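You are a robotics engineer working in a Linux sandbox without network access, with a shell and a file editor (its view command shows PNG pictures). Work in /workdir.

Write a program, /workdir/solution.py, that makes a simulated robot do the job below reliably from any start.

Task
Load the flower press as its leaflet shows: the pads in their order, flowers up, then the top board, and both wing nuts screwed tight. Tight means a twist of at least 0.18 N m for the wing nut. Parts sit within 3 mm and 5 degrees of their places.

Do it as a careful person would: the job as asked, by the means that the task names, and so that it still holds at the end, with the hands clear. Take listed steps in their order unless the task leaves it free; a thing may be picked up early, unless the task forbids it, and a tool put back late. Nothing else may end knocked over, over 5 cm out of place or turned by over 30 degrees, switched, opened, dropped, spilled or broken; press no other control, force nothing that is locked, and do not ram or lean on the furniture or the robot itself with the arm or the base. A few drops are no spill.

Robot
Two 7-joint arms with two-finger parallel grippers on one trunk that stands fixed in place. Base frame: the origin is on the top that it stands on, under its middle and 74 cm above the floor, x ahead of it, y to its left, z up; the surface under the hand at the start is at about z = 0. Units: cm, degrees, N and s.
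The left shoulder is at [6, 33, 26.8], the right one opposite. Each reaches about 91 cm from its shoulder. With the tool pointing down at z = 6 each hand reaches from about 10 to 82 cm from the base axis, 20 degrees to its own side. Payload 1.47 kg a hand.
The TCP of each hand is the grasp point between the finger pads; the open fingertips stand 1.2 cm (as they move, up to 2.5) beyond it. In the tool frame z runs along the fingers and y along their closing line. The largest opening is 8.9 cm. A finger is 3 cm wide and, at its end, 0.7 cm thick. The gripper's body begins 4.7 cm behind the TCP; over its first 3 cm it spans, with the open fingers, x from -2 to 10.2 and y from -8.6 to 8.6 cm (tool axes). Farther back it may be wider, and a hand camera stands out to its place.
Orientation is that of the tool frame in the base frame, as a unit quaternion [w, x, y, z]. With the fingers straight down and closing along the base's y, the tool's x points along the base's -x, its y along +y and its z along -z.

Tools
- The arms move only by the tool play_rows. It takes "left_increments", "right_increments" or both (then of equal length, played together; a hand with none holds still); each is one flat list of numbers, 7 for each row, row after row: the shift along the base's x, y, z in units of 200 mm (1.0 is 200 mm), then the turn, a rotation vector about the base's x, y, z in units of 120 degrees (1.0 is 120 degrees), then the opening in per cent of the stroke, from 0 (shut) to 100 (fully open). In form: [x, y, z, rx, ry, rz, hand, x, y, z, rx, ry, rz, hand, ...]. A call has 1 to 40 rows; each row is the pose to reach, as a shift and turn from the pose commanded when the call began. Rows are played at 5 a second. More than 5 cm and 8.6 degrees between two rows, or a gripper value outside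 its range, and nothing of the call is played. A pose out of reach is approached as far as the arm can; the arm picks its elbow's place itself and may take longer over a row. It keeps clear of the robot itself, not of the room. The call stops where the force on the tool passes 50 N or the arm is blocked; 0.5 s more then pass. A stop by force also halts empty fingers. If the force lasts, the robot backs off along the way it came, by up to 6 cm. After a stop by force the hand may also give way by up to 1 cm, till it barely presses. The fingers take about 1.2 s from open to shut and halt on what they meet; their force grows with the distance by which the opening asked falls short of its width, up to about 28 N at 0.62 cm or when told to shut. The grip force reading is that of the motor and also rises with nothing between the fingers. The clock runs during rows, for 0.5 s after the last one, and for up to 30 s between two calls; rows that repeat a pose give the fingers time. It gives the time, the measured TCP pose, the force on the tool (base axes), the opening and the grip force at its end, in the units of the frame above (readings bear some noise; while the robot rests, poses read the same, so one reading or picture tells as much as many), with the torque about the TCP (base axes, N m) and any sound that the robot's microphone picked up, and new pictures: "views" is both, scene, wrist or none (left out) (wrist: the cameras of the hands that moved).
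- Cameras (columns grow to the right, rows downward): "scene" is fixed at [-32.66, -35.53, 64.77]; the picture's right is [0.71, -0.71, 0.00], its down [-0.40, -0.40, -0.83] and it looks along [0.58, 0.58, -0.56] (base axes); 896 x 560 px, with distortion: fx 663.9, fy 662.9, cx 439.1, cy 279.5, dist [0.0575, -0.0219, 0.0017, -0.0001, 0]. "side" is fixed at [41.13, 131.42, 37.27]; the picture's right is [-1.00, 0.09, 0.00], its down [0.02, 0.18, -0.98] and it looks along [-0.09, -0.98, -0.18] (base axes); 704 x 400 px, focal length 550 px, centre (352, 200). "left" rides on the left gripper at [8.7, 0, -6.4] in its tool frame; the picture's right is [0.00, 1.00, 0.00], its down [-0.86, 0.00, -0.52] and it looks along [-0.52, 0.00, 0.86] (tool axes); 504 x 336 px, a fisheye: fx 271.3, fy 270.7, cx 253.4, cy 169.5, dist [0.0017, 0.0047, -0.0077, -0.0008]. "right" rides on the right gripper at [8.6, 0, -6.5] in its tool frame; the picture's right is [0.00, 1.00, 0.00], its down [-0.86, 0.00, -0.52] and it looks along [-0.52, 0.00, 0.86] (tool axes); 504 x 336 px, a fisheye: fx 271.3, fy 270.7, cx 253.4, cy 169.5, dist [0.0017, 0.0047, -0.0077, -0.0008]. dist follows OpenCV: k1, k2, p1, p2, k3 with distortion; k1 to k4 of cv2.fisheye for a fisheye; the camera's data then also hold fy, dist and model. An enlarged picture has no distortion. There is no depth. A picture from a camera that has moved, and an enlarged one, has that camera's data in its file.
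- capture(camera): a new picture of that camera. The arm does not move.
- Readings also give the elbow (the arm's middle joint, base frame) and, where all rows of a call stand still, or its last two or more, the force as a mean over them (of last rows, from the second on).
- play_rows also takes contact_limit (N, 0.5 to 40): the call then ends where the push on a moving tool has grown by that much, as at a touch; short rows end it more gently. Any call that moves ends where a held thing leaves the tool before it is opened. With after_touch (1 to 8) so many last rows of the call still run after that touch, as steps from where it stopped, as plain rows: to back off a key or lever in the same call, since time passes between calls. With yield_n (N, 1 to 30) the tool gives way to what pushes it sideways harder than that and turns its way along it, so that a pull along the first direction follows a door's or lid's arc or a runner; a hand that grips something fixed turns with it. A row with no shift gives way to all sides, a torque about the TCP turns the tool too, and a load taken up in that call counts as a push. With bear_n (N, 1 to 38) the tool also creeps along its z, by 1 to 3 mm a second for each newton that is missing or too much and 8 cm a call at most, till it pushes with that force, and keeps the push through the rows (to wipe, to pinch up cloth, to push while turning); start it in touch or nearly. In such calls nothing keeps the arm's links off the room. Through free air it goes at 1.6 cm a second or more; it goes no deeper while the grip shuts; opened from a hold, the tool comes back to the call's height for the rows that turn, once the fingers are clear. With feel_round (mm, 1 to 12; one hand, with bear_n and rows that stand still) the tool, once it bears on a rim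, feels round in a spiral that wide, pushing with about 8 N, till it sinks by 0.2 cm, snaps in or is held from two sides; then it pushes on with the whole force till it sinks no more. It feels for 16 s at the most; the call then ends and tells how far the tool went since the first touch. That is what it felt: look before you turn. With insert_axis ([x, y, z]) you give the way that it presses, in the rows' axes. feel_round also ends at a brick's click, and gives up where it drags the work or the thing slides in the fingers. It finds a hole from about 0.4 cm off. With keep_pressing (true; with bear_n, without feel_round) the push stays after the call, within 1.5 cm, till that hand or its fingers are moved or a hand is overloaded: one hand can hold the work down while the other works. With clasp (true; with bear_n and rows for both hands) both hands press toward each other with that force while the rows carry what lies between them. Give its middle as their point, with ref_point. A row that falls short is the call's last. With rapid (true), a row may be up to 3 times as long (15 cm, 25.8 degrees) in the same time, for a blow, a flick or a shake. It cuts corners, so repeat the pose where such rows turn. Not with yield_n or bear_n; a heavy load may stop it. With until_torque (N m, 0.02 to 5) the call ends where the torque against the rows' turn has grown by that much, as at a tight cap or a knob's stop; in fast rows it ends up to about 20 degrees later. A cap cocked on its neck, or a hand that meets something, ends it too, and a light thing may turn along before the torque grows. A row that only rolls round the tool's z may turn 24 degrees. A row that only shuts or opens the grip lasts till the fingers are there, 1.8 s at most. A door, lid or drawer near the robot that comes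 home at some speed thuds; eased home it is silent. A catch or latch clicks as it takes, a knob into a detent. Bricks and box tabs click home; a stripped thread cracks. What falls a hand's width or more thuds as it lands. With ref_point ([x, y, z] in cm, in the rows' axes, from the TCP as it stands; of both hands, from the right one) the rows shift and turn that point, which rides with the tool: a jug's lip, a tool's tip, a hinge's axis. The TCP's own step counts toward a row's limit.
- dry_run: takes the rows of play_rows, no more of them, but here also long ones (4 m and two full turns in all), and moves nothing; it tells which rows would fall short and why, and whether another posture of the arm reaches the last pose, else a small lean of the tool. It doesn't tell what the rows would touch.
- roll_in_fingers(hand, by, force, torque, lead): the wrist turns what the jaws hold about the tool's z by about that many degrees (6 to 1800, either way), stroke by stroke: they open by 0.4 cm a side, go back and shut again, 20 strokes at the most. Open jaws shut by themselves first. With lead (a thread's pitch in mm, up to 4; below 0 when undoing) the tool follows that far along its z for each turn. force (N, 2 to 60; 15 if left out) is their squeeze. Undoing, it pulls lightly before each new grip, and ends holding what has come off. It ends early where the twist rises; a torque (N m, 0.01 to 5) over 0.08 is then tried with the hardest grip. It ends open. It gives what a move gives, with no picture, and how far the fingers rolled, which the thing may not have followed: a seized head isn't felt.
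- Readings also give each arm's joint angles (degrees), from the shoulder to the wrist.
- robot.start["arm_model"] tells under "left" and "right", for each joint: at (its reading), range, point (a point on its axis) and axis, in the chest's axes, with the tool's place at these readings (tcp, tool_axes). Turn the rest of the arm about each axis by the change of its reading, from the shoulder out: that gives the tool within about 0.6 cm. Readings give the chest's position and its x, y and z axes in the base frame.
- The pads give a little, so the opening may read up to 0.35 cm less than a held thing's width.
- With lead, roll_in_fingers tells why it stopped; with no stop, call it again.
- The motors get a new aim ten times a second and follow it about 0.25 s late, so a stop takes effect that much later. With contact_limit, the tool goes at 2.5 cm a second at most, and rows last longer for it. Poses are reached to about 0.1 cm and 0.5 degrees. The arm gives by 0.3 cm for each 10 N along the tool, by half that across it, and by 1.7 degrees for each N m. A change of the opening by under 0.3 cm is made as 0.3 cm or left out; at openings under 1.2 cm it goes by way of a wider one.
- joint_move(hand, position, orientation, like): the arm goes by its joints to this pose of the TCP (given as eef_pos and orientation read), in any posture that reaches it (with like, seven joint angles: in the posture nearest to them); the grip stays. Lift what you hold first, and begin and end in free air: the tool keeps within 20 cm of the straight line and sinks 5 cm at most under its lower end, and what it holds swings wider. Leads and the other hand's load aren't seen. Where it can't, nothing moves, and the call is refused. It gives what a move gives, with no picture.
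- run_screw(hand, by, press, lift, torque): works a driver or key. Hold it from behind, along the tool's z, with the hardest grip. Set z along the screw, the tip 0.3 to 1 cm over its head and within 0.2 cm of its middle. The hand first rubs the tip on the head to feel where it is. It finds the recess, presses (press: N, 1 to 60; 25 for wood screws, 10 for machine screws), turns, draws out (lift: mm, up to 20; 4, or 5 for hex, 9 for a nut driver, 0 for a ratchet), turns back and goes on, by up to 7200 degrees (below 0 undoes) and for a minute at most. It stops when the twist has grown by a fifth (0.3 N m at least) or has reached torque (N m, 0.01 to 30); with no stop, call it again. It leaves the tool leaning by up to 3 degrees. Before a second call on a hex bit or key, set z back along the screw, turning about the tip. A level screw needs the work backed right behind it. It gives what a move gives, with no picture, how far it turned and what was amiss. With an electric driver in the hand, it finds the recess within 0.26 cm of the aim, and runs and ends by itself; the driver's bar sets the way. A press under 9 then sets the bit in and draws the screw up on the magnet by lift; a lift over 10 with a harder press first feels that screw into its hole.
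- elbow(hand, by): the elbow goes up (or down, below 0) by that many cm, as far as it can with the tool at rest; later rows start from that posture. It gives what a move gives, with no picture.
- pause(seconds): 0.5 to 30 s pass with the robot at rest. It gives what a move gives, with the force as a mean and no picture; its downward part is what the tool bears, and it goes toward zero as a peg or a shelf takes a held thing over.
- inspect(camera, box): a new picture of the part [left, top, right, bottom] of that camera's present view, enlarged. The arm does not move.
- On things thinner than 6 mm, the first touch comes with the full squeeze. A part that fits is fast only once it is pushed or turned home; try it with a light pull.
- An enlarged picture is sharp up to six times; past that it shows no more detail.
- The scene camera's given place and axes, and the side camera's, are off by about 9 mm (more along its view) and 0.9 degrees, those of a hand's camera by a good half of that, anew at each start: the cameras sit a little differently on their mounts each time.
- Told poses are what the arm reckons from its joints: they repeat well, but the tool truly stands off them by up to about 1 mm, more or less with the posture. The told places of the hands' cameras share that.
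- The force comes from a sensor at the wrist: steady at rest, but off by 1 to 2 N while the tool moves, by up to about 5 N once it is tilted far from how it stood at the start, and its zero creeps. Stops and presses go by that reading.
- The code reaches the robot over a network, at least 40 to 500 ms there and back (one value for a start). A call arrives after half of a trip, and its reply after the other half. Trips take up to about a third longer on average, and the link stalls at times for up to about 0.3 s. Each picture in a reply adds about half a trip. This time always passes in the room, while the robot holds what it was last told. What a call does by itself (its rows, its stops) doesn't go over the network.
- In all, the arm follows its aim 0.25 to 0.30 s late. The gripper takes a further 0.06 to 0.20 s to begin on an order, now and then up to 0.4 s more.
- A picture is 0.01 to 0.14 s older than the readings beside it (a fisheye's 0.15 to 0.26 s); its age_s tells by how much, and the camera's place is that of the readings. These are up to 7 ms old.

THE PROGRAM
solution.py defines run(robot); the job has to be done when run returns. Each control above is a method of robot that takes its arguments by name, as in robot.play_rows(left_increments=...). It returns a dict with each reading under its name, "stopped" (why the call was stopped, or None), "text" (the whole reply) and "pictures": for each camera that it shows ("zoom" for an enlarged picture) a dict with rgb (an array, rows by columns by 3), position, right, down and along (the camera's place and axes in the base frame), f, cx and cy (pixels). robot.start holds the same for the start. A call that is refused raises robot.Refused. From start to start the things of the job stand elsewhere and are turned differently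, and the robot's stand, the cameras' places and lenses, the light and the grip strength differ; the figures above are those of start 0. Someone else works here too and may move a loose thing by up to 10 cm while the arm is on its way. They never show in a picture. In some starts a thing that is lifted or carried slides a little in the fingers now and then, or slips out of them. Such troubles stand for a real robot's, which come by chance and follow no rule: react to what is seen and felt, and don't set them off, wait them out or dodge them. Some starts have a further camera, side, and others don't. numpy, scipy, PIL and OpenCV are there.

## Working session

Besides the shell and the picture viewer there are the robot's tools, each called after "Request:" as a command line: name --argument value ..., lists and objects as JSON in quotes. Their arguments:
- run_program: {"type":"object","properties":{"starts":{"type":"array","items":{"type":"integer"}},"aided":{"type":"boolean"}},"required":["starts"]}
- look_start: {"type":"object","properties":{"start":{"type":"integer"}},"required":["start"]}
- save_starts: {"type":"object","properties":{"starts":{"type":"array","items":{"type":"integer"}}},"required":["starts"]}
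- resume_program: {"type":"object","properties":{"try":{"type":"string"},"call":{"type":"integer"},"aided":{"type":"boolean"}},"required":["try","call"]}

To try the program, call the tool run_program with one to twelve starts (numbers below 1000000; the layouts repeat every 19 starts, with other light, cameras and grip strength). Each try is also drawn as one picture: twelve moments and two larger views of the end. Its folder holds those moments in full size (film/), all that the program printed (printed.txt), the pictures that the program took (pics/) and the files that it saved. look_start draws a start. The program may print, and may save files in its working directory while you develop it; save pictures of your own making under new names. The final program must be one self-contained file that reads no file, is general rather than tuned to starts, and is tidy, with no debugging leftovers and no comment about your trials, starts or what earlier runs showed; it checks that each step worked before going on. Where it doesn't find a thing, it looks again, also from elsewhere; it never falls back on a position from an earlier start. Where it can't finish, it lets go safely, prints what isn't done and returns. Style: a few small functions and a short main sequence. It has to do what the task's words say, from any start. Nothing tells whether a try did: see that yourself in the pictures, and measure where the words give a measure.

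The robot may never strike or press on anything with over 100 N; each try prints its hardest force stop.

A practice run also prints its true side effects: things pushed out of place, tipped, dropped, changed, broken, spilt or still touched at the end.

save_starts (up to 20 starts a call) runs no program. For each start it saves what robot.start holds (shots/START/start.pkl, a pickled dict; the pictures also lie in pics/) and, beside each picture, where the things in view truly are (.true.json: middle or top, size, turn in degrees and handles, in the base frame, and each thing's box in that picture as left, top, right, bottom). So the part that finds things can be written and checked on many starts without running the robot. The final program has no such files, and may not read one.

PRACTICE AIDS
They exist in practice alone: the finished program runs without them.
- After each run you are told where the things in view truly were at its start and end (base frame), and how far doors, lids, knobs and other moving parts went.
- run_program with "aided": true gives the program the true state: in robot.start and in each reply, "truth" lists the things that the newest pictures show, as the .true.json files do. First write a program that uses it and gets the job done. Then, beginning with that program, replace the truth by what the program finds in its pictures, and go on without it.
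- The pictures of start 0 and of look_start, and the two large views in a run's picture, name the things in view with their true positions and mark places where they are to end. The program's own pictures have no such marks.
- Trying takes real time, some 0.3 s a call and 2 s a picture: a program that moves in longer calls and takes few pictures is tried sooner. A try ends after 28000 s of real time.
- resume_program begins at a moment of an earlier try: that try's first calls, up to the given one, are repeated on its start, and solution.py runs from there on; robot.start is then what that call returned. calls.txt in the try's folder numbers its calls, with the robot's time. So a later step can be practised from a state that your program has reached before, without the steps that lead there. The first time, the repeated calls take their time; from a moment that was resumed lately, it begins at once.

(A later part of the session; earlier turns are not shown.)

```bash
cd /workdir/dev && cat p3_find.py
```

```text
# ---------------------------------------------------------------- finding the parts

CELL = 0.2
FLOOR = grid(np.arange(2, 52, CELL), np.arange(-36, 62, CELL), [0])[:, :, 0]
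FACE = Shape(1.0).marking(rectangle(LENGTH, WIDTH), 0)
FACE.marking(rectangle(LENGTH, WIDTH)[[1, 2]], 0).marking(rectangle(LENGTH, WIDTH)[[3, 0]], 0)
SLABS = {name: stack_shape([name]) for name in KINDS}
NUT = nut_shape()
BOLT = Shape(0.15).prism(circle(0.4), -1.6, -0.25, rims=False).marking(circle(0.3), 0)


def lookup(chart, points):
    """The values of a chart over FLOOR under the points."""
    cells = np.round((points[..., :2] - FLOOR[0, 0, :2]) / CELL).astype(int)
    return chart[np.clip(cells[..., 0], 0, chart.shape[0] - 1), np.clip(cells[..., 1], 0, chart.shape[1] - 1)]


def widen(chart, by):
    size = 2 * round(by / CELL) + 1
    return cv2.dilate(np.float32(chart), cv2.getStructuringElement(cv2.MORPH_ELLIPSE, (size, size)))


def height_chart(parts):
    heights, sky = np.zeros(FLOOR.shape[:2]), np.array([0, 0, 1e5])
    for part in parts:
        near = norm(FLOOR[..., :2] - part.pose[:2, 3], axis=2) < LENGTH * 0.7
        heights[near] = np.maximum(heights[near], sky[2] * (1 - part.entry(sky, FLOOR[near])))
    return heights


def find_ground(views):
    """The level of the table and of the green craft board, as a chart over FLOOR."""
    floor = FLOOR + [0, 0, MAT_HEIGHT]
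    layers = [np.where(view.shows(floor)[..., None], view.colours(floor), np.nan) for view in views]
    red, green, blue = np.moveaxis(np.ma.median(np.ma.masked_invalid(layers), 0).filled(0), -1, 0)
    mask = np.uint8((green > 1.18 * red) & (green > blue) & (blue > 0.55 * green))
    _, labels, stats, _ = cv2.connectedComponentsWithStats(cv2.morphologyEx(mask, cv2.MORPH_OPEN, np.ones((3, 3))))
    cells = np.argwhere((labels > 0) & (stats[labels, cv2.CC_STAT_AREA] > 12 / CELL ** 2))
    need(len(cells), "the craft board is not in sight")
    corners = cv2.boxPoints(cv2.minAreaRect(np.int32(cells[:, ::-1])))
    return cv2.fillConvexPoly(np.zeros_like(mask), np.int32(corners * 16), 1, shift=4) * MAT_HEIGHT


def lay_flat(part, ground, tolerance):
    """Holds the part to the ground in later fits, if that is level under it and it lies about so."""
    under = lookup(ground, part.points)
    level = shift(*part.pose[:2, 3], under[0]) @ turn(z=heading(part.pose[:, 0]))
    if np.ptp(under) == 0 and abs(carry(level, part.shape.edges[:, 0]) - part.points).max() < tolerance:
        part.pose, part.spread = level, FLAT


def identify(views, face, others=()):
    """Tells by its colours which slab has its upper face at this pose: (misfit, name, pose)."""
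    spots = (grid([-8.4, -6.7, 6.7, 8.4], [-2, -1.3, 1.3, 2]), grid([-5.5, -3, -1, 1], [-2.1, 2.1]),
             circle(0.75, 3.4), circle(0.75, -3.4))
    colours = []
    for spot in spots:
        points = carry(face, np.c_[spot.reshape(-1, 2), np.full(spot.size // 2, 0.05)])
        seen = np.concatenate([view.colours(points)[view.shows(points, others)] for view in views])
        colours.append(np.median(seen, 0) if len(seen) else [0, 0, 0])
    options = []
    for (name, kind), way in product(KINDS.items(), (1, -1)):
        expected = np.array([kind.body, kind.face, *[kind.petal, kind.face][::way]])
        misfit = np.log((np.array(colours) + 50) / (expected + 50)).std()
        options.append((misfit, name, face @ turn(z=90 - 90 * way) @ shift(z=-kind.thickness)))
    return min(options, key=itemgetter(0))


def find_faces(view, level=1.6):
    """Poses of what looks like a slab's upper face, about flat and near this level."""
    centre = pose(view.onto(carry(view.tool, [7, 0, 0]), level))
    faces = []
    for score, T in search(view, FACE, [centre @ turn(z=a) for a in range(0, 180, 3)], 28, CELL, 300):
        if score > 0.76 and all(apart(T, other) > 4 for other in faces):
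            faces.append(T)
    return faces


def appraise(views, face, spread=LOOSE):
    """Names and fits the slab with this upper face: (merit, part)."""
    for reach in (0.8, 0.5):
        misfit, name, T = identify(views, face)
        part = Part(name, SLABS[name], T, spread)
        share = fit([part], views, reach)
        face = part.pose @ shift(z=KINDS[name].thickness)
    return share - 2 * misfit, part


def refit(part, views, others=()):
    """Fits a slab or stack, if need be from several poses near its own; returns the share of its edges found."""
    start, best = part.pose, (-1, None)
    ray = (part.middle - views[0].eye) / norm(part.middle - views[0].eye)
    for depth, roll in product((0, -0.6, 0.6), (0, -6, 6)) if part.spread is LOOSE else [(0, 0)]:
        part.pose = pose(depth * ray) @ start @ turn(x=roll)
        fit([part], views, 0.8, others)
        best = max(best, (fit([part], views, 0.3, others), part.pose), key=itemgetter(0))
        if best[0] > 0.72:
            break
    share, part.pose = best
    return share


def settle(part, views, ground, others=()):
    """Fits a slab or stack, flat on the ground where it lies so; returns the share of its edges found."""
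    part.spread = LOOSE
    refit(part, views, others)
    lay_flat(part, ground, 0.35)
    return fit([part], views, 0.3, others)


def calibrate(views, mount, ground):
    """Finds the camera's offset from the slabs that the views show, and from the levels that they lie on."""
    parts, matches = {}, []
    for merit, part, view in ranked((*appraise([v], face, LYING), v) for v in views for face in find_faces(v)):
        first = parts.get(part.name, part)
        if merit > 0.35 and apart(first.pose, part.pose) < 2.5:
            parts[part.name], m = first, match(view, part, 0.2)
            way = np.sign(first.pose[:3, 0] @ part.pose[:3, 0])
            matches.append(m._replace(part=first, points=m.points * [way, way, 1]))
    need(len(parts) > 2, "too few parts are in sight")
    for tolerance in (1, 0.3, 0.1):
        solve(matches, {part: part.pose for part in parts.values()}, tolerance, mount)
    for part in parts.values():
        lay_flat(part, ground, 2)
    for tolerance in (1, 0.3):
        solve(matches, {part: part.pose for part in parts.values()}, tolerance, mount)
    return fit(list(parts.values()), views, 0.3, mount=mount)


def find_slabs(views, levels):
    """The best candidate for each kind of slab, by name."""
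    faces, slabs = [], {}
    for view, level in product(views, levels):
        faces += [T for T in find_faces(view, level) if all(apart(T, other) > 1 for other in faces)]
    for merit, part in ranked(appraise(views, face) for face in faces):
        if merit > 0.2 and part.name not in slabs and refit(part, views, list(slabs.values())) > 0.5:
            slabs[part.name] = part
    return slabs


def find_nut_spots(views, parts, levels):
    """Places above the levels where the views agree on a small thing yellower than its surroundings, best first."""
    points = FLOOR + (np.nan_to_num(levels) + 0.7)[..., None] * [0, 0, 1]
    shown = np.array([view.shows(points, parts) for view in views]) & np.isfinite(levels)
    red, green, blue = np.moveaxis([view.colours(points) + 10 for view in views], -1, 0)
    yellow = np.uint8(np.clip(100 * np.log((red + green) / blue) - 20, 0, 255))
    brass = shown * np.clip([(chart - 20.0 - cv2.medianBlur(chart, 29)) / 30 for chart in yellow], 0, 1)
    near, far = (cv2.GaussianBlur(brass.sum(0) / (shown.sum(0) + 0.5), (0, 0), r / CELL) for r in (0.7, 2.5))
    votes = np.float32(near - 1.5 * far)
    peaks = (votes == widen(votes, 1.5)) & (votes > 0.05)
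    return points[peaks][np.argsort(-votes[peaks])]


def rest_on(nut, view, levels, tolerance=0.4):
    """Size tells distance only roughly: slides the nut along the line of sight onto a level that is near."""
    rise = min(np.array(levels) - nut.points[:, 2].min(), key=abs)
    if abs(rise) < tolerance:
        nut.pose = pose(view.onto(nut.middle, nut.middle[2] + rise) - nut.middle) @ nut.pose


def locate(part, view, poses, radius, others=(), keep=6):
    """Puts a small part where it fits best within the radius of the poses; returns the share of its edges found."""
    best = (0, part.pose)
    for _, part.pose in search(view, part.shape, poses, radius, 0.07, keep):
        fit([part], [view], 0.35, others)
        best = max(best, (fit([part], [view], 0.12, others), part.pose), key=itemgetter(0))
    share, part.pose = best
    return share


def find_nut(view, spot, others=()):
    """The nut near this spot, however it lies, or None."""
    upright = [turn(z=a) for a in range(0, 180, 6)]
    tipped = [turn(z=a) @ turn(y=b) @ turn(z=c) for a, b, c in
              product(range(0, 360, 20), range(20, 160, 20), range(0, 180, 22))]
    found = [(0.62, None)]
    for turns in (upright, tipped):
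        nut = Part("wing nut", NUT, pose(spot))
        found.append((locate(nut, view, [pose(spot) @ T @ shift(z=-1) for T in turns], 1.6, others, 10), nut))
        rest_on(nut, view, (0, MAT_HEIGHT))
        if found[-1][0] > 0.75:
            break
    return ranked(found)[0][1]
```

```bash
cd /workdir/dev && cat p4_arm.py
```

```text
# ---------------------------------------------------------------- the arms

OPEN, HIGH, TOUCH = 8.88, 14, 6
ROW_UNITS = np.array([20, 20, 20, 120, 120, 120, OPEN / 100])


class Arm:
    """One arm, its gripper and its camera. The aim is the pose last commanded, the tool the pose measured."""

    def __init__(self, robot, side, resting):
        self.robot, self.side, self.resting = robot, side, np.array(resting, float)
        self.model = {key: np.array(value) for key, value in robot.start["arm_model"][side].items()}
        self.foot = self.model["point"][0, :2]
        self.read(robot.start)
        self.aim, self.opening, self.mount = self.tool, OPEN, np.zeros(6)
        self.camera = View(robot.start["pictures"][side], self.tool, self.gap, self.mount)

    def read(self, reply):
        position, orientation, self.force, self.moment, self.gap, self.joints = (
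            np.array(reply[f"{self.side}_{key}"])
            for key in ("eef_pos", "orientation", "wrist_force", "moment", "finger_gap", "joint angles"))
        self.tool = pose(position, Rotation.from_quat(np.roll(orientation, -1)).as_matrix())
        self.stopped = reply["stopped"] or ""

    def call(self, name, **arguments):
        try:
            return getattr(self.robot, name)(**arguments)
        except self.robot.Refused as refusal:
            raise Setback(f"{name} was refused: {refusal}") from None

    def forward(self, joints):
        """The tool's pose at these joint angles, and how each joint moves it."""
        T, axes, points = pose(self.robot.start["chest position"]), [], []
        for axis, point, angle in zip(self.model["axis"], self.model["point"], joints - self.model["at"]):
            axes.append(T[:3, :3] @ axis)
            points.append(carry(T, point))
            T = T @ pose(point) @ turn(*axis * angle) @ pose(-point)
        T = T @ pose(self.model["tcp"], self.model["tool_axes"].T)
        return T, np.c_[np.radians(np.cross(axes, T[:3, 3] - points)), axes].T

    def posture(self, T):
        """Joint angles that reach the pose with the elbow up, or None."""
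        sense, bearing = np.sign(self.model["axis"][0, 2]), heading(T[:2, 3] - self.foot)
        joints = np.array([sense * bearing, 0, 0, 125, 0, 55, sense * wrap(bearing - 90 - heading(T[:, 1]))])
        weights = np.array([1, 1, 1, 0.2, 0.2, 0.2])
        for _ in range(30):
            now, rates = self.forward(joints)
            error, rates = offset(now, T) * weights, rates * weights[:, None] * [1, 1, 0, 1, 1, 1, 1]
            if norm(error) < 0.05:
                joints[6] = wrap(joints[6])
                low, high = self.model["range"].T
                return joints if ((joints > low + 9) & (joints < high - 9)).all() else None
            step = np.linalg.solve(rates.T @ rates + 2e-4 * np.eye(7), rates.T @ error)
            joints = joints + step * min(1, 25 / abs(step).max())
        return None

    def travel(self, T, joints=None):
        """Goes through free air by the joints, in pieces where the tool would swing wide or sag."""
        joints = self.posture(T) if joints is None else joints
        need(joints is not None, "a pose is out of reach")
        swung, straight = self.forward((self.joints + joints) / 2)[0], (self.tool[:3, 3] + T[:3, 3]) / 2
        halfway, stray = pose(straight, swung[:3, :3]), swung[:3, 3] - straight
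        if apart(self.tool, T) > 12 and (norm(stray) > 4 or stray[2] < -0.7) and self.posture(halfway) is not None:
            self.travel(halfway)
            return self.travel(T, joints)
        if norm(offset(self.aim, T)) > 0.01:
            orientation = np.roll(Rotation.from_matrix(T[:3, :3]).as_quat(), 1)
            self.read(self.call("joint_move", hand=self.side, position=T[:3, 3].tolist(),
                                orientation=orientation.tolist(), like=joints.tolist()))
            self.aim = self.tool if self.stopped else T
            need(not self.stopped and apart(self.tool, T) < 1, f"the {self.side} arm fell short: {self.stopped}")

    def glide(self, way, count, **limits):
        """Shifts and turns the tool evenly over so many rows, or till one of the limits stops it."""
        count = int(np.clip(np.ceil(count), 1, 40))
        rows = np.c_[np.outer(np.arange(1, count + 1) / count, way), np.full(count, self.opening)] / ROW_UNITS
        self.read(self.call("play_rows", **{f"{self.side}_increments": rows.ravel().tolist()}, **limits))
        if "row's line" in self.stopped:
            way = way * (offset(self.aim, self.tool) @ way) / (way @ way)
        elif self.stopped:
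            way = offset(self.aim, self.tool)
        self.aim = pose(self.aim[:3, 3] + way[:3], turn(*way[3:])[:3, :3] @ self.aim[:3, :3])
        need(not self.stopped or "asked" in self.stopped, self.stopped)

    def move(self, T):
        way = offset(self.aim, T)
        self.glide(way, max(norm(way[:3]) / 2.5, norm(way[3:]) / 6))

    def feel(self, T, step=0.5):
        """Moves slowly toward the pose and stops at a touch."""
        way = offset(self.aim, T)
        self.glide(way, max(norm(way[:3]) / step, norm(way[3:]) / 6), contact_limit=TOUCH)

    def rise(self, z=HIGH):
        if self.aim[2, 3] < z - 0.1:
            self.move(raised(self.aim, z))

    def grip(self, opening):
        self.opening = min(opening, OPEN)
        self.glide(np.zeros(6), 1)

    def holds(self, width):
        return abs(self.gap - width) < min(0.4, 0.6 * width)

    def rest(self):
        self.rise()
        self.travel(self.forward(self.resting)[0], self.resting)

    def look(self, point=None):
        """A picture of the hand's camera; given a point, an enlarged one of what is around it."""
        self.read(self.call("pause", seconds=0.5))
        if point is None:
            picture = self.call("capture", camera=self.side)["pictures"][self.side]
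        else:
            self.camera.tool = self.tool
            centre, half = self.camera.project(point), 3.4 * self.camera.lens["f"] / norm(point - self.camera.eye)
            box = np.clip([centre - half, centre + half], 0, self.camera.image.shape[1::-1])
            picture = self.call("inspect", camera=self.side, box=box.astype(int).ravel().tolist())["pictures"]["zoom"]
        return View(picture, self.tool, self.gap, self.mount)


# ---------------------------------------------------------------- ways to take hold

Grasp = namedtuple("Grasp", "pose width opening")
BOSS, WING, WING_TIPS, CLEAR_OF_WINGS = 1.8, 0.36, 3.9, 4.8


def grasp_at(point, yaw, lean, width, depth, slack=1.4):
    """Fingers that close across the yaw and reach this deep past a point of the part."""
    return Grasp(pose(point) @ facing(yaw, lean) @ shift(z=depth - finger_reach(width)), width, max(width, BOSS) + slack)


def hand_points(grasp):
    """Points of the hand that could meet something as it comes down and closes."""
    across, side = np.linspace(-1.5, 1.5, 5), np.array([-0.5, 0.5])
    tips = [grid(across, side * (gap + 0.7), [finger_reach(gap)]) for gap in (grasp.width, grasp.opening)]
    knuckles = grid(across, side * (grasp.opening + 4.4), [finger_reach(grasp.opening) - 2.4])
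    body = grid([-2, -1, 0, 1, 2], np.linspace(-8.6, 8.6, 19), [-4.7])
    camera = grid(np.linspace(2.2, 10.2, 9), [-2.4, -1.2, 0, 1.2, 2.4], [-4.7])
    wrist = [np.c_[circle(5.3), np.full(24, z)] for z in (-13, -21, -29)]
    return np.concatenate([points.reshape(-1, 3) for points in (*tips, knuckles, body, camera, *wrist)])


SLAB_GRASPS = [grasp_at((x, 0, 0.6), yaw, lean, WIDTH, depth - abs(lean) / 50)
               for lean in (0, 20, -20) for depth in (0.48, 0.2) for x in (0, 2, -2, 4, -4) for yaw in (0, 180)]
BOLT_GRASPS = [grasp_at((x, 0, 5.5), yaw, lean, 0.8, 2.5, slack=2.5)
               for lean in (0, 15, -15, 30, -30) for x in (-HOLE, HOLE) for yaw in (90, -90)]
PRESS_GRASPS = [grasp_at((x, 0, 5.3), yaw, 0, WIDTH + 0.15, 2.1, slack=2.2) for x in (0, 2, -2) for yaw in (0, 180)]
NUT_GRASPS = [grasp_at((0, 0, z), yaw, lean, width, depth) for lean in (0, 15, -15, 30, -30)
              for z, width, depth in ((0.6, BOSS, 0.4 - abs(lean) / 70), (1.7, WING, 0.25 - abs(lean) / 50)) for yaw in (0, 180)]
TURNING_GRASPS = [grasp_at((0, 0, z), yaw + way, lean, width, depth)
                  for z, yaw, width in ((0.6, 0, BOSS), (1.55, 90, WING_TIPS)) for depth in (0.5, 0.3)
                  for lean in range(-180, 180, 10) for way in (0, 180)]
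```

```bash
cd /workdir/dev && cat p5_job.py
```

```text
# ---------------------------------------------------------------- the bench

TOUR = np.array([[26, 44, 0, 25], [24, 18, 0, 25], [24, -12, 0, 25], [28, 0, -90, 20], [27, 20, -160, 15]])
WORKPLACE = np.array([30, 4])


class Bench:
    """Keeps track of what lies where, and moves it about."""

    def __init__(self, robot):
        self.left = Arm(robot, "left", [60, 0, -110, 80, 0, 100, 0])
        self.right = Arm(robot, "right", [0, -5, 0, 80, 0, 95, 0])
        self.right.model["range"][1, 0] = -24  # keeps this elbow from swinging back toward the wall
        self.columns = np.array([self.left.foot, self.right.foot, (0, 0)])
        self.right_shoulder = np.r_[self.right.foot + [0, 8], robot.start["chest position"][2]]
        self.layers, self.press, self.slabs, self.nuts = [BASE], None, {}, []
        self.ground, self.known, self.calibrated = None, False, False
        self.held, self.missed = None, []
        self.random, self.surveys = np.random.default_rng(0), 0

    def parts(self, without=None):
        return [part for part in (self.press, *self.slabs.values(), *self.nuts) if part not in (None, without)]

    def bolt(self, end, z=BOLT_TIP):
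        return self.press.pose @ shift(end * HOLE, 0, z)

    def far_edge(self):
        return FLOOR[self.ground > 0, 0].max()

    def obstacles(self, without=None):
        return widen(np.maximum(self.ground, height_chart(self.parts(without))), 0.2)

    def allows(self, arm, T, grasp, heights):
        """Whether the hand fits at this pose, clear of the parts, the leaflet and the robot's columns."""
        points = carry(T, hand_points(grasp))
        floor = np.maximum(lookup(heights, points) - 0.05, 1.4 * (points[:, 0] - self.far_edge() - 0.5))
        clear = (norm(points[:, None, :2] - self.columns, axis=2).min() > 8
                 and norm(points - self.right_shoulder, axis=1).min() > 10)
        return ((points[:, 2] > floor).all() and clear and T[2, 2] < -0.4 and abs(T[2, 1]) < 0.55
                and arm.posture(T) is not None and arm.posture(raised(T, HIGH)) is not None)

    # ---- looking

    def look_at(self, point, zoom=False):
        """A view of the point from above, or from as near above it as the left hand gets."""
        arm, heights = self.left, self.obstacles()
        arm.rise()
        for lean, swing in product((0, 30, 55), (0, 45, -45, 90, -90, 135, -135, 180)):
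            T = pose(point) @ facing(heading(arm.aim[:, 0]) + swing, lean) @ shift(2 + lean / 12, 0, -12 - lean / 7)
            if self.allows(arm, T, SLAB_GRASPS[0], heights + 4):
                arm.travel(T)
                return arm.look(point if zoom else None)
        raise Setback("there is no place to look from")

    def survey(self):
        """Looks the whole bench over, from other places each time."""
        self.right.rest()
        self.left.rise()
        views = []
        for x, y, yaw, lean in TOUR + self.random.uniform(-1, 1, TOUR.shape) * [2, 4, 30, 5] * min(self.surveys, 1):
            if self.left.posture(shift(x, y, 26) @ facing(yaw, lean)) is not None:
                self.left.travel(shift(x, y, 26) @ facing(yaw, lean))
                views.append(self.left.look())
        self.surveys += 1
        if not self.calibrated:
            self.left.mount[:] = 0
            self.calibrated = calibrate(views, self.left.mount, find_ground(views)) > 0.6
            need(self.calibrated, "the views do not agree")
        self.ground = find_ground(views)
        self.slabs = find_slabs(views, {1.6, stack_height(self.layers)})
        self.find_press(views)
        self.find_nuts(views)
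        self.known = True

    def appraise_press(self, views, layers, T):
        """How well the views show a press with these layers near this pose: (share, part)."""
        kind, loose = KINDS[layers[-1]], [slab for slab in self.slabs.values() if slab.name not in layers]
        if kind.petal == kind.face and self.press and T[:, 0] @ self.press.pose[:, 0] < 0:
            T = T @ turn(z=180)
        press = Part("press", stack_shape(layers), T)
        share = settle(press, views, self.ground, loose)
        _, name, top = identify(views, press.pose @ shift(z=stack_height(layers)), loose)
        aligned = kind.petal == kind.face or top[:, 0] @ press.pose[:, 0] > 0
        return share * (name == layers[-1] and aligned and -0.25 < press.points[:, 2].min() < 2), press

    def find_press(self, views):
        """Finds the press, with the next slab on it or without."""
        for layers in (list(KINDS)[:len(self.layers) + 1], self.layers):
            starts = [self.press.pose] if self.press else []
            if layers[-1] in self.slabs:
                starts.append(self.slabs[layers[-1]].pose @ shift(z=-stack_height(layers[:-1])))
            for share, press in (self.appraise_press(views, layers, T) for T in starts if T[2, 3] > -0.4):
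                if share > 0.55:
                    self.layers, self.press = layers, press
                    self.slabs = {name: slab for name, slab in self.slabs.items() if name not in layers}
                    return
        raise Setback("the press is not to be seen as it should be")

    def check_press(self):
        self.find_press([self.look_at(self.press.pose[:3, 3] + [0, 0, 5])])

    def find_nuts(self, views):
        self.nuts = []
        beyond = FLOOR[..., 0] > self.far_edge() + np.where(widen(self.ground, 3) > self.ground, -2, 2)
        levels = np.where(beyond | (widen(height_chart(self.parts()), 0.6) > 0), np.nan, 0.6)
        spots = list(find_nut_spots(views, self.parts(), levels)[:6])
        if self.layers == list(KINDS):
            top = height_chart([self.press])
            spots[:0] = [self.bolt(end)[:3, 3] for end in (-1, 1)]
            spots += list(find_nut_spots(views, self.parts(), np.where(top > 0, top, np.nan))[:2])
        for spot in spots:
            if len(self.nuts) < 2 and all(norm(spot - nut.middle) > 2 for nut in self.nuts):
                with suppress(Setback):
                    nut = find_nut(self.look_at(spot, zoom=True), spot, self.parts())
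                    self.nuts += [nut] if nut and all(norm(nut.middle - other.middle) > 1 for other in self.nuts) else []

    def look_again(self, part):
        """Measures the part anew from where the left hand is; it has to lie as it did."""
        before = part.points
        if part.shape is NUT:
            view = self.left.look(part.middle)
            fit([part], [view], 0.5, self.parts(part))
            share = fit([part], [view], 0.15, self.parts(part))
            rest_on(part, view, (0, MAT_HEIGHT))
        else:
            share = settle(part, [self.left.look()], self.ground, self.parts(part))
        need(share > 0.45 and abs(part.points - before).max() < 1.2, f"the {part.name} is not where it was")

    # ---- moving

    def places(self, part, yaws=range(0, 360, 30)):
        """Level poses for the part, those with room about them and near the workplace first."""
        free = (height_chart(self.parts(part)) == 0) & (norm(FLOOR[..., None, :2] - self.columns, axis=3) > [22, 14, 14]).all(2)
        room = cv2.distanceTransform(np.uint8(free), cv2.DIST_L2, 5) * CELL
        patch = grid(*(np.linspace(-1, 1, 9) * (size + 1.5) for size in part.shape.edges[:, 0, :2].max(0)), [0])
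        options = []
        for x, y, yaw in product(range(24, 36, 2), range(-24, 16, 2), yaws):
            points = carry(shift(x, y) @ turn(z=yaw), patch)
            under, clearance = lookup(self.ground, points), lookup(room, points).min()
            if np.ptp(under) == 0 and clearance > 0.5:
                effort = norm(WORKPLACE - [x, y]) / 8 + abs(wrap(yaw - heading(part.pose[:, 0]))) / 300
                merit = min(clearance, 6) - effort - abs(np.sin(np.radians(yaw)))
                options.append((merit, shift(x, y, under.max()) @ turn(z=yaw)))
        return [T for _, T in ranked(options)]

    def plan(self, part, grasps, goals, arms):
        """The first arm, grasp and goal that suit both where the part lies and the goal, or None."""
        heights = self.obstacles(part)
        for arm in arms:
            usable = [grasp for grasp in grasps if self.allows(arm, part.pose @ grasp.pose, grasp, heights)
                      and all(norm(offset(part.pose @ grasp.pose, T)) > 1.5 for T in self.missed)]
            for goal, grasp in product(goals, usable):
                if self.allows(arm, shift(z=0.6) @ goal @ grasp.pose, grasp, heights):
                    return arm, grasp, goal
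        return None

    def pick(self, arm, part, grasp):
        """Takes the part and lifts it over everything else."""
        (self.right if arm is self.left else self.left).rest()
        arm.rise()
        arm.grip(grasp.opening)
        self.missed.append(part.pose @ grasp.pose)
        arm.travel(raised(part.pose @ grasp.pose @ shift(z=-3), max(HIGH, part.points[:, 2].max() + 6)))
        if arm is self.left:
            self.look_again(part)
        T = part.pose @ grasp.pose
        for goal in (T @ shift(z=-3), T):
            arm.feel(goal)
            need(apart(arm.tool, goal) < 0.4, f"the hand met something over the {part.name}")
        arm.grip(0)
        need(arm.holds(grasp.width), f"the fingers missed the {part.name}")
        self.missed.pop()
        self.held = arm, T
        below = [other for other in self.parts(part) if not (part is self.press and self.bolt_under(other))]
        lift = max([MAT_HEIGHT, *(other.points[:, 2].max() for other in below)]) + 1.3 - part.points[:, 2].min()
        arm.move(shift(z=max(lift, 1.5)) @ T)
        need(arm.holds(grasp.width), f"the {part.name} slipped from the fingers")

    def put(self, arm, T):
        """Sets down what the arm holds, with the tool at about this pose."""
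        arm.travel(raised(shift(z=1.5) @ T, arm.aim[2, 3]))
        arm.feel(shift(z=-1) @ T)
        self.release(arm)

    def release(self, arm, by=1.8):
        self.held = None
        arm.grip(arm.gap + by)
        arm.rise(np.clip(arm.aim[2, 3] + 3, HIGH, HIGH + 4))

    def relocate(self, part, grasps, goals):
        plan = self.plan(part, grasps, goals, (self.left, self.right))
        if plan is None:
            self.missed.clear()
        need(plan, f"no hand gets at the {part.name}")
        arm, grasp, goal = plan
        self.known = False
        self.pick(arm, part, grasp)
        if arm.aim[0, 3] < WORKPLACE[0] - 4:
            arm.move(shift(WORKPLACE[0] - arm.aim[0, 3]) @ arm.aim)
        self.put(arm, goal @ grasp.pose)
        part.pose = goal

    def set_aside(self, part, grasps):
        """Puts a part that is awkward to take in the open, as upright as the hand can turn it."""
        axis = np.cross(part.pose[:3, 2], [0, 0, 1]) + [1e-9, 0, 0]
        places = self.places(part)[:24]
        goals = []
        for left_over, place in product((0, 12, 24, 33, 90, 180), places):
            T = turn(*axis / norm(axis) * max(0, tilt(part.pose) - left_over)) @ pose(axes=part.pose[:3, :3])
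            T = turn(z=-heading(part.pose[:, 0])) @ T
            goals.append(place @ shift(z=-carry(T, part.shape.edges[:, 0])[:, 2].min()) @ T)
        self.relocate(part, sorted(grasps, key=lambda grasp: (part.pose @ grasp.pose)[2, 2].round(1)), goals)

    def bolt_under(self, nut):
        """The end of the press (-1 or 1) whose bolt the nut sits on, else 0."""
        x, y, z = (inv(self.press.pose) @ nut.pose)[:3, 3]
        return int(np.sign(x)) if norm([abs(x) - HOLE, y]) < 0.6 and 5.7 < z < 7.75 and tilt(nut.pose) < 20 else 0

    def let_go(self):
        """Puts back what is still held, opens both hands and lifts them."""
        self.known = False
        if self.held and self.held[0].gap > WING / 2:
            arm, home = self.held
            try:
                self.put(arm, home)
            except Setback:
                with suppress(Setback):
                    arm.feel(shift(z=home[2, 3] - arm.aim[2, 3]) @ arm.aim)
        for arm in (self.left, self.right):
            with suppress(Setback):
                self.release(arm, by=3)


# ---------------------------------------------------------------- the steps; each tells whether it is done

TIGHT, SEATED, NUT_DROP, TRIES = 0.3, 0.08, 0.75, 12
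PROBES = 0.14 * np.array([[0, 0], [1, 0], [-1, 0], [0, 1], [0, -1], [2, 0], [-2, 0], [1, 1], [-1, -1], [1, -1], [-1, 1]])


def set_out_base(bench):
    """Brings the base to a level place where the left hand can work over it."""
    press = bench.press
    if press.spread is FLAT and press.pose[0, 3] > 22 and norm(press.points[:, :2] - bench.left.foot, axis=1).min() > 22:
        press.pose = press.pose @ turn(z=180 * (press.pose[0, 0] < 0))
        return True
    bench.relocate(press, BOLT_GRASPS, bench.places(press)[:80])
    return False


def thread_slab(bench, slab, grip):
    """Measures the held slab beside the press and lowers it over the bolts; tells whether it went down."""
    arm, press = bench.left, bench.press
    arm.rise((press.pose @ shift(z=BOLT_TIP + 1.3) @ grip)[2, 3])
    sides = [press.pose @ shift(0, y, BOLT_TIP + 1.3) @ grip for y in (-8.5, 8.5)]
    arm.travel(min(sides, key=lambda T: apart(T, arm.tool) + 100 * (arm.posture(T) is None)))
    view = arm.look()
    slab.pose, slab.spread = arm.tool @ inv(grip), LOOSE
    need(arm.holds(WIDTH) and refit(slab, [view]) > 0.5, f"the {slab.name} is not in the fingers as it was")
    need(refit(press, [view], [slab]) > 0.45, "the press is not where it was")
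    grip[:] = inv(slab.pose) @ arm.tool
    slab.pose = press.pose @ shift(z=stack_height(bench.layers))
    arm.move(press.pose @ shift(z=BOLT_TIP + 1.3) @ grip)
    arm.feel(shift(z=-0.4) @ slab.pose @ grip, step=0.4)
    return (arm.tool @ inv(grip))[2, 3] < slab.pose[2, 3] + 0.6


def load(bench, name):
    if name not in bench.layers:
        need(name in bench.slabs, f"the {name} is not in sight")
        slab, seat = bench.slabs[name], bench.press.pose @ shift(z=stack_height(bench.layers))
        plan = bench.plan(slab, SLAB_GRASPS, [seat], [bench.left])
        if plan is None:
            bench.set_aside(slab, SLAB_GRASPS)
            return False
        arm, grasp, _ = plan
        bench.pick(arm, slab, grasp)
        grip = grasp.pose.copy()
        need(any(thread_slab(bench, slab, grip) for _ in range(3)), f"the {name} does not go over the bolts")
        bench.release(arm)
        bench.check_press()
        need(name in bench.layers, f"the {name} does not lie on the press")
    return True


def thread_nut(bench, nut, grasp, seat):
    """Measures the held nut over its bolt and lowers it, probing about where it catches on the tip."""
    arm, bolt = bench.left, Part("bolt", BOLT, shift(z=NUT_DROP) @ seat, FLAT)
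    arm.travel(shift(z=1.5) @ bolt.pose @ grasp.pose)
    view = arm.look(bolt.pose[:3, 3] + [0, 0, 1])
    nut.pose = arm.tool @ inv(grasp.pose)
    level = nut.points[:, 2].min()
    for part, others in ((nut, []), (bolt, [nut])):
        fit([part], [view], 0.5, others)
        need(fit([part], [view], 0.12, others) > 0.5, f"the {part.name} is not where it should be")
    rest_on(nut, view, [level], 0.25)
    grip, nut.pose = inv(nut.pose) @ arm.tool, shift(*bolt.pose[:2, 3] - seat[:2, 3]) @ seat
    for probe in PROBES:
        T = nut.pose @ shift(*probe) @ grip
        arm.move(shift(z=NUT_DROP + 0.4) @ T)
        arm.feel(shift(z=-0.4) @ T, step=0.2)
        if arm.tool[2, 3] < T[2, 3] + NUT_DROP / 2:
            return True
    return False


def grip_nut(bench, end, height):
    """Closes the left hand on the nut of this bolt, with the fingertips this far above the top board."""
    arm, tip = bench.left, bench.bolt(end)[:3, 3]
    arm.rise()
    arm.grip(CLEAR_OF_WINGS)
    arm.travel(pose(tip + [0, 0, 9]) @ facing(90))
    nut = find_nut(arm.look(tip), tip, [bench.press])
    need(nut and bench.bolt_under(nut) == end, "no wing nut sits on the bolt")
    level = bench.bolt(end, stack_height(KINDS))[2, 3] + height + finger_reach(BOSS)
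    T = shift(*nut.pose[:2, 3], level) @ facing((heading(nut.pose[:, 0]) + 90) % 180 - 90)
    arm.travel(shift(z=4) @ T)
    arm.feel(T)
    need(apart(arm.tool, T) < 0.4, "the hand met something over the wing nut")
    arm.grip(0)
    need(arm.holds(BOSS), "the fingers missed the wing nut")
    return T[:3, 3]


def stroke(arm, station, torque, pace, sink):
    """Turns the gripped nut on, by half a turn at most; tells whether the twist reached the torque."""
    swing = heading(arm.aim[:, 0]) + 90
    if swing < 10:
        arm.grip(CLEAR_OF_WINGS)
        arm.glide(np.r_[station - arm.aim[:3, 3], 0, 0, 180 - max(swing, 0)], 8)
        arm.grip(0)
        swing = heading(arm.aim[:, 0]) + 90
    need(arm.holds(BOSS), "the fingers lost the wing nut")
    arm.glide(np.array([0, 0, -sink * swing / 180, 0, 0, -swing]), swing / pace,
              until_torque=max(0.03, float(torque - arm.moment[2])))
    return bool(arm.stopped)


def start_nut(bench, end):
    """Puts a wing nut on this bolt and turns it till a light pull shows that the thread holds."""
    arm = bench.left
    if end not in map(bench.bolt_under, bench.nuts):
        loose = [nut for nut in bench.nuts if not bench.bolt_under(nut)]
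        need(loose, "a wing nut is not in sight")
        nut = min(loose, key=lambda nut: tilt(nut.pose))
        seats = [pose(bench.bolt(end, BOLT_TIP - NUT_DROP)[:3, 3]) @ turn(z=yaw) for yaw in (90, -90)]
        plan = bench.plan(nut, NUT_GRASPS, seats, [arm])
        if plan is None:
            bench.set_aside(nut, NUT_GRASPS + TURNING_GRASPS)
            return False
        _, grasp, seat = plan
        bench.pick(arm, nut, grasp)
        need(thread_nut(bench, nut, grasp, seat), "the wing nut does not go over the bolt")
        bench.release(arm)
    station = grip_nut(bench, end, 0.7)
    any(stroke(arm, station, SEATED, 22.5, 0.15) for _ in range(8))
    arm.move(shift(z=0.6) @ arm.aim)
    pull = -arm.force[2]
    arm.move(shift(z=-0.5) @ arm.aim)
    bench.release(arm, by=3)
    pull += arm.force[2]
    bench.check_press()
    return pull > 0.6


def bring_to_workplace(bench):
    """Brings the loaded press to where both hands get at its ends."""
    press = bench.press
    if press.spread is FLAT and norm(press.pose[:2, 3] - WORKPLACE) < 9 and abs(press.pose[1, 0]) < 0.35:
        return True
    bench.relocate(press, PRESS_GRASPS, bench.places(press, (0, 180))[:20])
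    return False


def tighten(bench, end):
    """Turns this nut tight while the right hand keeps the press from turning along."""
    if not bring_to_workplace(bench):
        return False
    left, right = bench.left, bench.right
    station = grip_nut(bench, end, 0.3)
    fence = bench.bolt(-end, 6.4) @ facing(90 + 90 * end, -15)
    right.grip(8)
    right.travel(shift(z=8) @ fence)
    right.feel(fence)
    need(apart(right.tool, fence) < 0.5, "the right hand met something over the press")
    right.grip(WIDTH + 0.5)
    resists = partial(stroke, left, station, TIGHT, 4.5, 0.06)
    tight = any(resists() and resists() for _ in range(20))
    bench.release(left, by=3)
    bench.release(right)
    right.rest()
    bench.check_press()
    return tight


def attempt(bench, step):
    """Repeats a step till it is done, and looks the bench over after each setback."""
    for _ in range(TRIES):
        try:
            if not bench.known:
                bench.survey()
            if step(bench):
                return True
        except Setback as trouble:
            print("Setback:", trouble)
            bench.let_go()
    return False


def run(robot):
    bench = Bench(robot)
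    steps = [("set out the base", set_out_base),
             *((f"load the {name}", partial(load, name=name)) for name in ORDER),
             ("start the first wing nut", partial(start_nut, end=-1)),
             ("start the second wing nut", partial(start_nut, end=1)),
             ("tighten the first wing nut", partial(tighten, end=-1)),
             ("tighten the second wing nut", partial(tighten, end=1)),
             ("check that the first wing nut is still tight", partial(tighten, end=-1))]
    while steps and attempt(bench, steps[0][1]):
        steps.pop(0)
    bench.let_go()
    print("Not done: " + ", ".join(label for label, _ in steps) if steps else "The press is loaded and tight.")
```

```bash
cd /workdir/dev && cat harness.py build.sh ed.py lg.py
```

```text
# ======== development harness (not part of the final program)
import pickle, time, inspect as _inspect
np.set_printoptions(precision=2, suppress=True, linewidth=220)
_LOG, _TRUTH, _CLOCK = [], {}, [0]
import builtins
_TRACE, _BRIEF = open('trace.txt', 'w'), []
def print(*a):
    builtins.print(*a, file=_TRACE, flush=True)
    if str(a[0]).startswith(('Setback', 'Not done', 'The press is l', 'clock')): _BRIEF.append('%s:%s' % (int(_CLOCK[0]), ' '.join(map(str, a)).replace('Setback: ', '')[:60]))
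def _where():
    return '<'.join(f.function for f in _inspect.stack()[2:7] if f.function not in ('call', 'glide', '_call', '<genexpr>', '_wrapped', '<lambda>', 'attempt', 'run', '_run'))
_old_call = Arm.call
def _call(self, name, **k):
    r = _old_call(self, name, **k)
    s = self.side; _CLOCK[0] = r.get('clock', _CLOCK[0])
    nuts = [t for t in r.get('truth') or [] if t['name'] == 'wing nut']
    for t in r.get('truth') or []: _TRUTH[t['name']] = t
    if nuts: _TRUTH['nuts'] = nuts
    if name in ('capture', 'inspect'):
        _LOG.append(dict(tag=_where(), cam=s, pic=list(r['pictures'].values())[0], tool=self.tool, gap=self.gap, mount=self.mount.copy(), truth=r.get('truth'), clock=_CLOCK[0]))
        print('   . %s pic %d %s' % (_CLOCK[0], len(_LOG) - 1, _where()))
    elif name != 'pause':
        q = r[s + '_orientation']; T = pose(r[s + '_eef_pos'], Rotation.from_quat(np.roll(q, -1)).as_matrix())
        extra = [l[:150] for l in r['text'].split('\n') if l and not l.startswith(('left_', 'right_', 'clock', 'chest', 'stopped', 'truth', 'hardest', 'stops so')) and 'joints allow' not in l]
        print('   . %s %s %s %s yaw %.0f lean %.0f F %s Mz %.2f gap %.2f J %s %s %s' % (_CLOCK[0], s[0], _where(), np.array(r[s + '_eef_pos']), heading(T[:, 1]) + 90, 180 - tilt(T), np.array(r[s + '_wrist_force']), r[s + '_moment'][2], r[s + '_finger_gap'], np.round(r[s + '_joint angles']).astype(int), (r['stopped'] or '')[11:75], extra or ''))
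    return r
Arm.call = _call
def _err(p):
    if p.shape is NUT:
        c = carry(p.pose, [0, 0, 1.1]); ts = _TRUTH.get('nuts')
        t = min(ts, key=lambda t: norm(c - t['centre'])) if ts else None
    else:
        t = _TRUTH.get(BASE if p.name == 'press' else p.name); c = carry(p.pose, [0, 0, 4 if p.name in ('press', BASE) else KINDS[p.name].thickness / 2])
    return '%s %s y%.0f t%.0f%s%s' % (p.name[:6], c, heading(p.pose[:, 0]), tilt(p.pose), ' F' * (p.spread is FLAT), '' if t is None else ' err %s y%.1f t%d' % (c - t['centre'], wrap(2 * (heading(p.pose[:, 0]) - t['yaw'])) / 2, t['tilt']))
def _wrap(owner, name, after):
    old = owner[name] if isinstance(owner, dict) else getattr(owner, name)
    def _wrapped(*a, **k):
        t = time.process_time(); r = old(*a, **k); text = after(r, *a, **k)
        if text: print('%s %s [%.1fs] %s' % (_CLOCK[0], name, time.process_time() - t, text))
        return r
    owner.__setitem__(name, _wrapped) if isinstance(owner, dict) else setattr(owner, name, _wrapped)
_G = globals()
_wrap(Bench, 'survey', lambda r, b: 'mount %s layers %d\n      ' % (b.left.mount, len(b.layers)) + '\n      '.join(_err(p) for p in b.parts()))
_wrap(Bench, 'look_again', lambda r, b, p: _err(p))
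_wrap(Bench, 'appraise_press', lambda r, b, v, l, T: r[0] and '%d %.2f %s' % (len(l), r[0], _err(r[1])))
_wrap(Bench, 'plan', lambda r, b, p, *a: p.name + (' none' if r is None else ' %s grasp %s w%.1f goal %s y%.0f t%.0f' % (r[0].side, twist(r[1].pose @ turn(x=180)), r[1].width, r[2][:3, 3], heading(r[2][:, 0]), tilt(r[2]))))
_wrap(_G, 'calibrate', lambda r, *a: '%.2f' % r)
_wrap(_G, 'find_nut', lambda r, v, s, *a: '%s -> %s' % (s, r and _err(r)))
_wrap(_G, 'thread_slab', lambda r, b, s, g: '%s grip %s press %s' % (r, twist(g @ turn(x=180) @ turn(z=180 * (g[0, 0] < 0))), _err(b.press)))
_wrap(_G, 'thread_nut', lambda r, b, n, g, s: '%s bolt-seat %s' % (r, n.pose[:2, 3] - s[:2, 3]))
for _n in ('set_out_base', 'load', 'start_nut', 'tighten'): _wrap(_G, _n, lambda r, b, **k: '==> %s %s' % (r, k))
_old_fit = fit
def fit(parts, views, reach=0.6, others=(), mount=None):
    r = _old_fit(parts, views, reach, others, mount); w = _inspect.stack()[1].function
    if w == 'thread_nut' and reach < 0.2: print('     fit', parts[0].name, '%.2f' % r, 'in tool', twist(inv(views[0].tool @ shift(z=2.68) @ turn(x=180)) @ parts[0].pose @ turn(z=180 * (parts[0].pose[:, 0] @ views[0].tool[:, 0] < 0))))
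    return r
_run = run
def run(robot):
    try: _run(robot)
    finally:
        pickle.dump(_LOG, open('log.pkl', 'wb')); print('clock', _CLOCK[0], 'cpu %.0f' % time.process_time()); builtins.print(' | '.join(_BRIEF[:5] + ['...'] * (len(_BRIEF) > 8) + _BRIEF[5:][-3:]))
#!/bin/bash
cd /workdir; cat dev/p1_geo.py dev/p2_see.py dev/p3_find.py dev/p4_arm.py dev/p5_job.py > dev/clean.py
if [ "$1" = clean ]; then cp dev/clean.py solution.py; else cat dev/clean.py dev/harness.py > solution.py; fi
python3 -m py_compile solution.py && wc -l dev/clean.py
def sub(f,a,b,n=1):
    f='/workdir/dev/'+{'1':'p1_geo.py','2':'p2_see.py','3':'p3_find.py','4':'p4_arm.py','5':'p5_job.py','h':'harness.py'}.get(str(f),str(f))
    s=open(f).read(); assert s.count(a)==n,(f,a,s.count(a)); open(f,'w').write(s.replace(a,b))
import sys, pickle, glob
sys.path.insert(0,'/workdir/dev')
from clean import *
import clean
from PIL import Image
np.set_printoptions(precision=2, suppress=True, linewidth=220)
def load_log(run):
    L=pickle.load(open(glob.glob('/workdir/runs/%s*/log.pkl'%run)[0],'rb'))
    for e in L: e['view']=View(e['pic'],e['tool'],e['gap'],e['mount'])
    return L
def draw(view,parts,scale=2,others=()):
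    im=cv2.resize(np.uint8(view.lens['rgb']),None,fx=scale,fy=scale,interpolation=cv2.INTER_CUBIC)
    for p in parts:
        pts,_=p.shape.outline(p.pose,view.eye); W=carry(p.pose,pts); W=W[view.shows(W,[o for o in parts if o is not p])]
        for u,v in view.project(W): cv2.circle(im,(int(round((u+.5)*scale-.5)),int(round((v+.5)*scale-.5))),1,(255,0,255),-1)
    return im
def save(ims,path,cols=3):
    h=max(i.shape[0] for i in ims); w=max(i.shape[1] for i in ims); rows=-(-len(ims)//cols)
    M=np.zeros((rows*h,cols*w,3),np.uint8)
    for k,i in enumerate(ims): M[k//cols*h:k//cols*h+i.shape[0],k%cols*w:k%cols*w+i.shape[1]]=i
    Image.fromarray(M).save(path)
```

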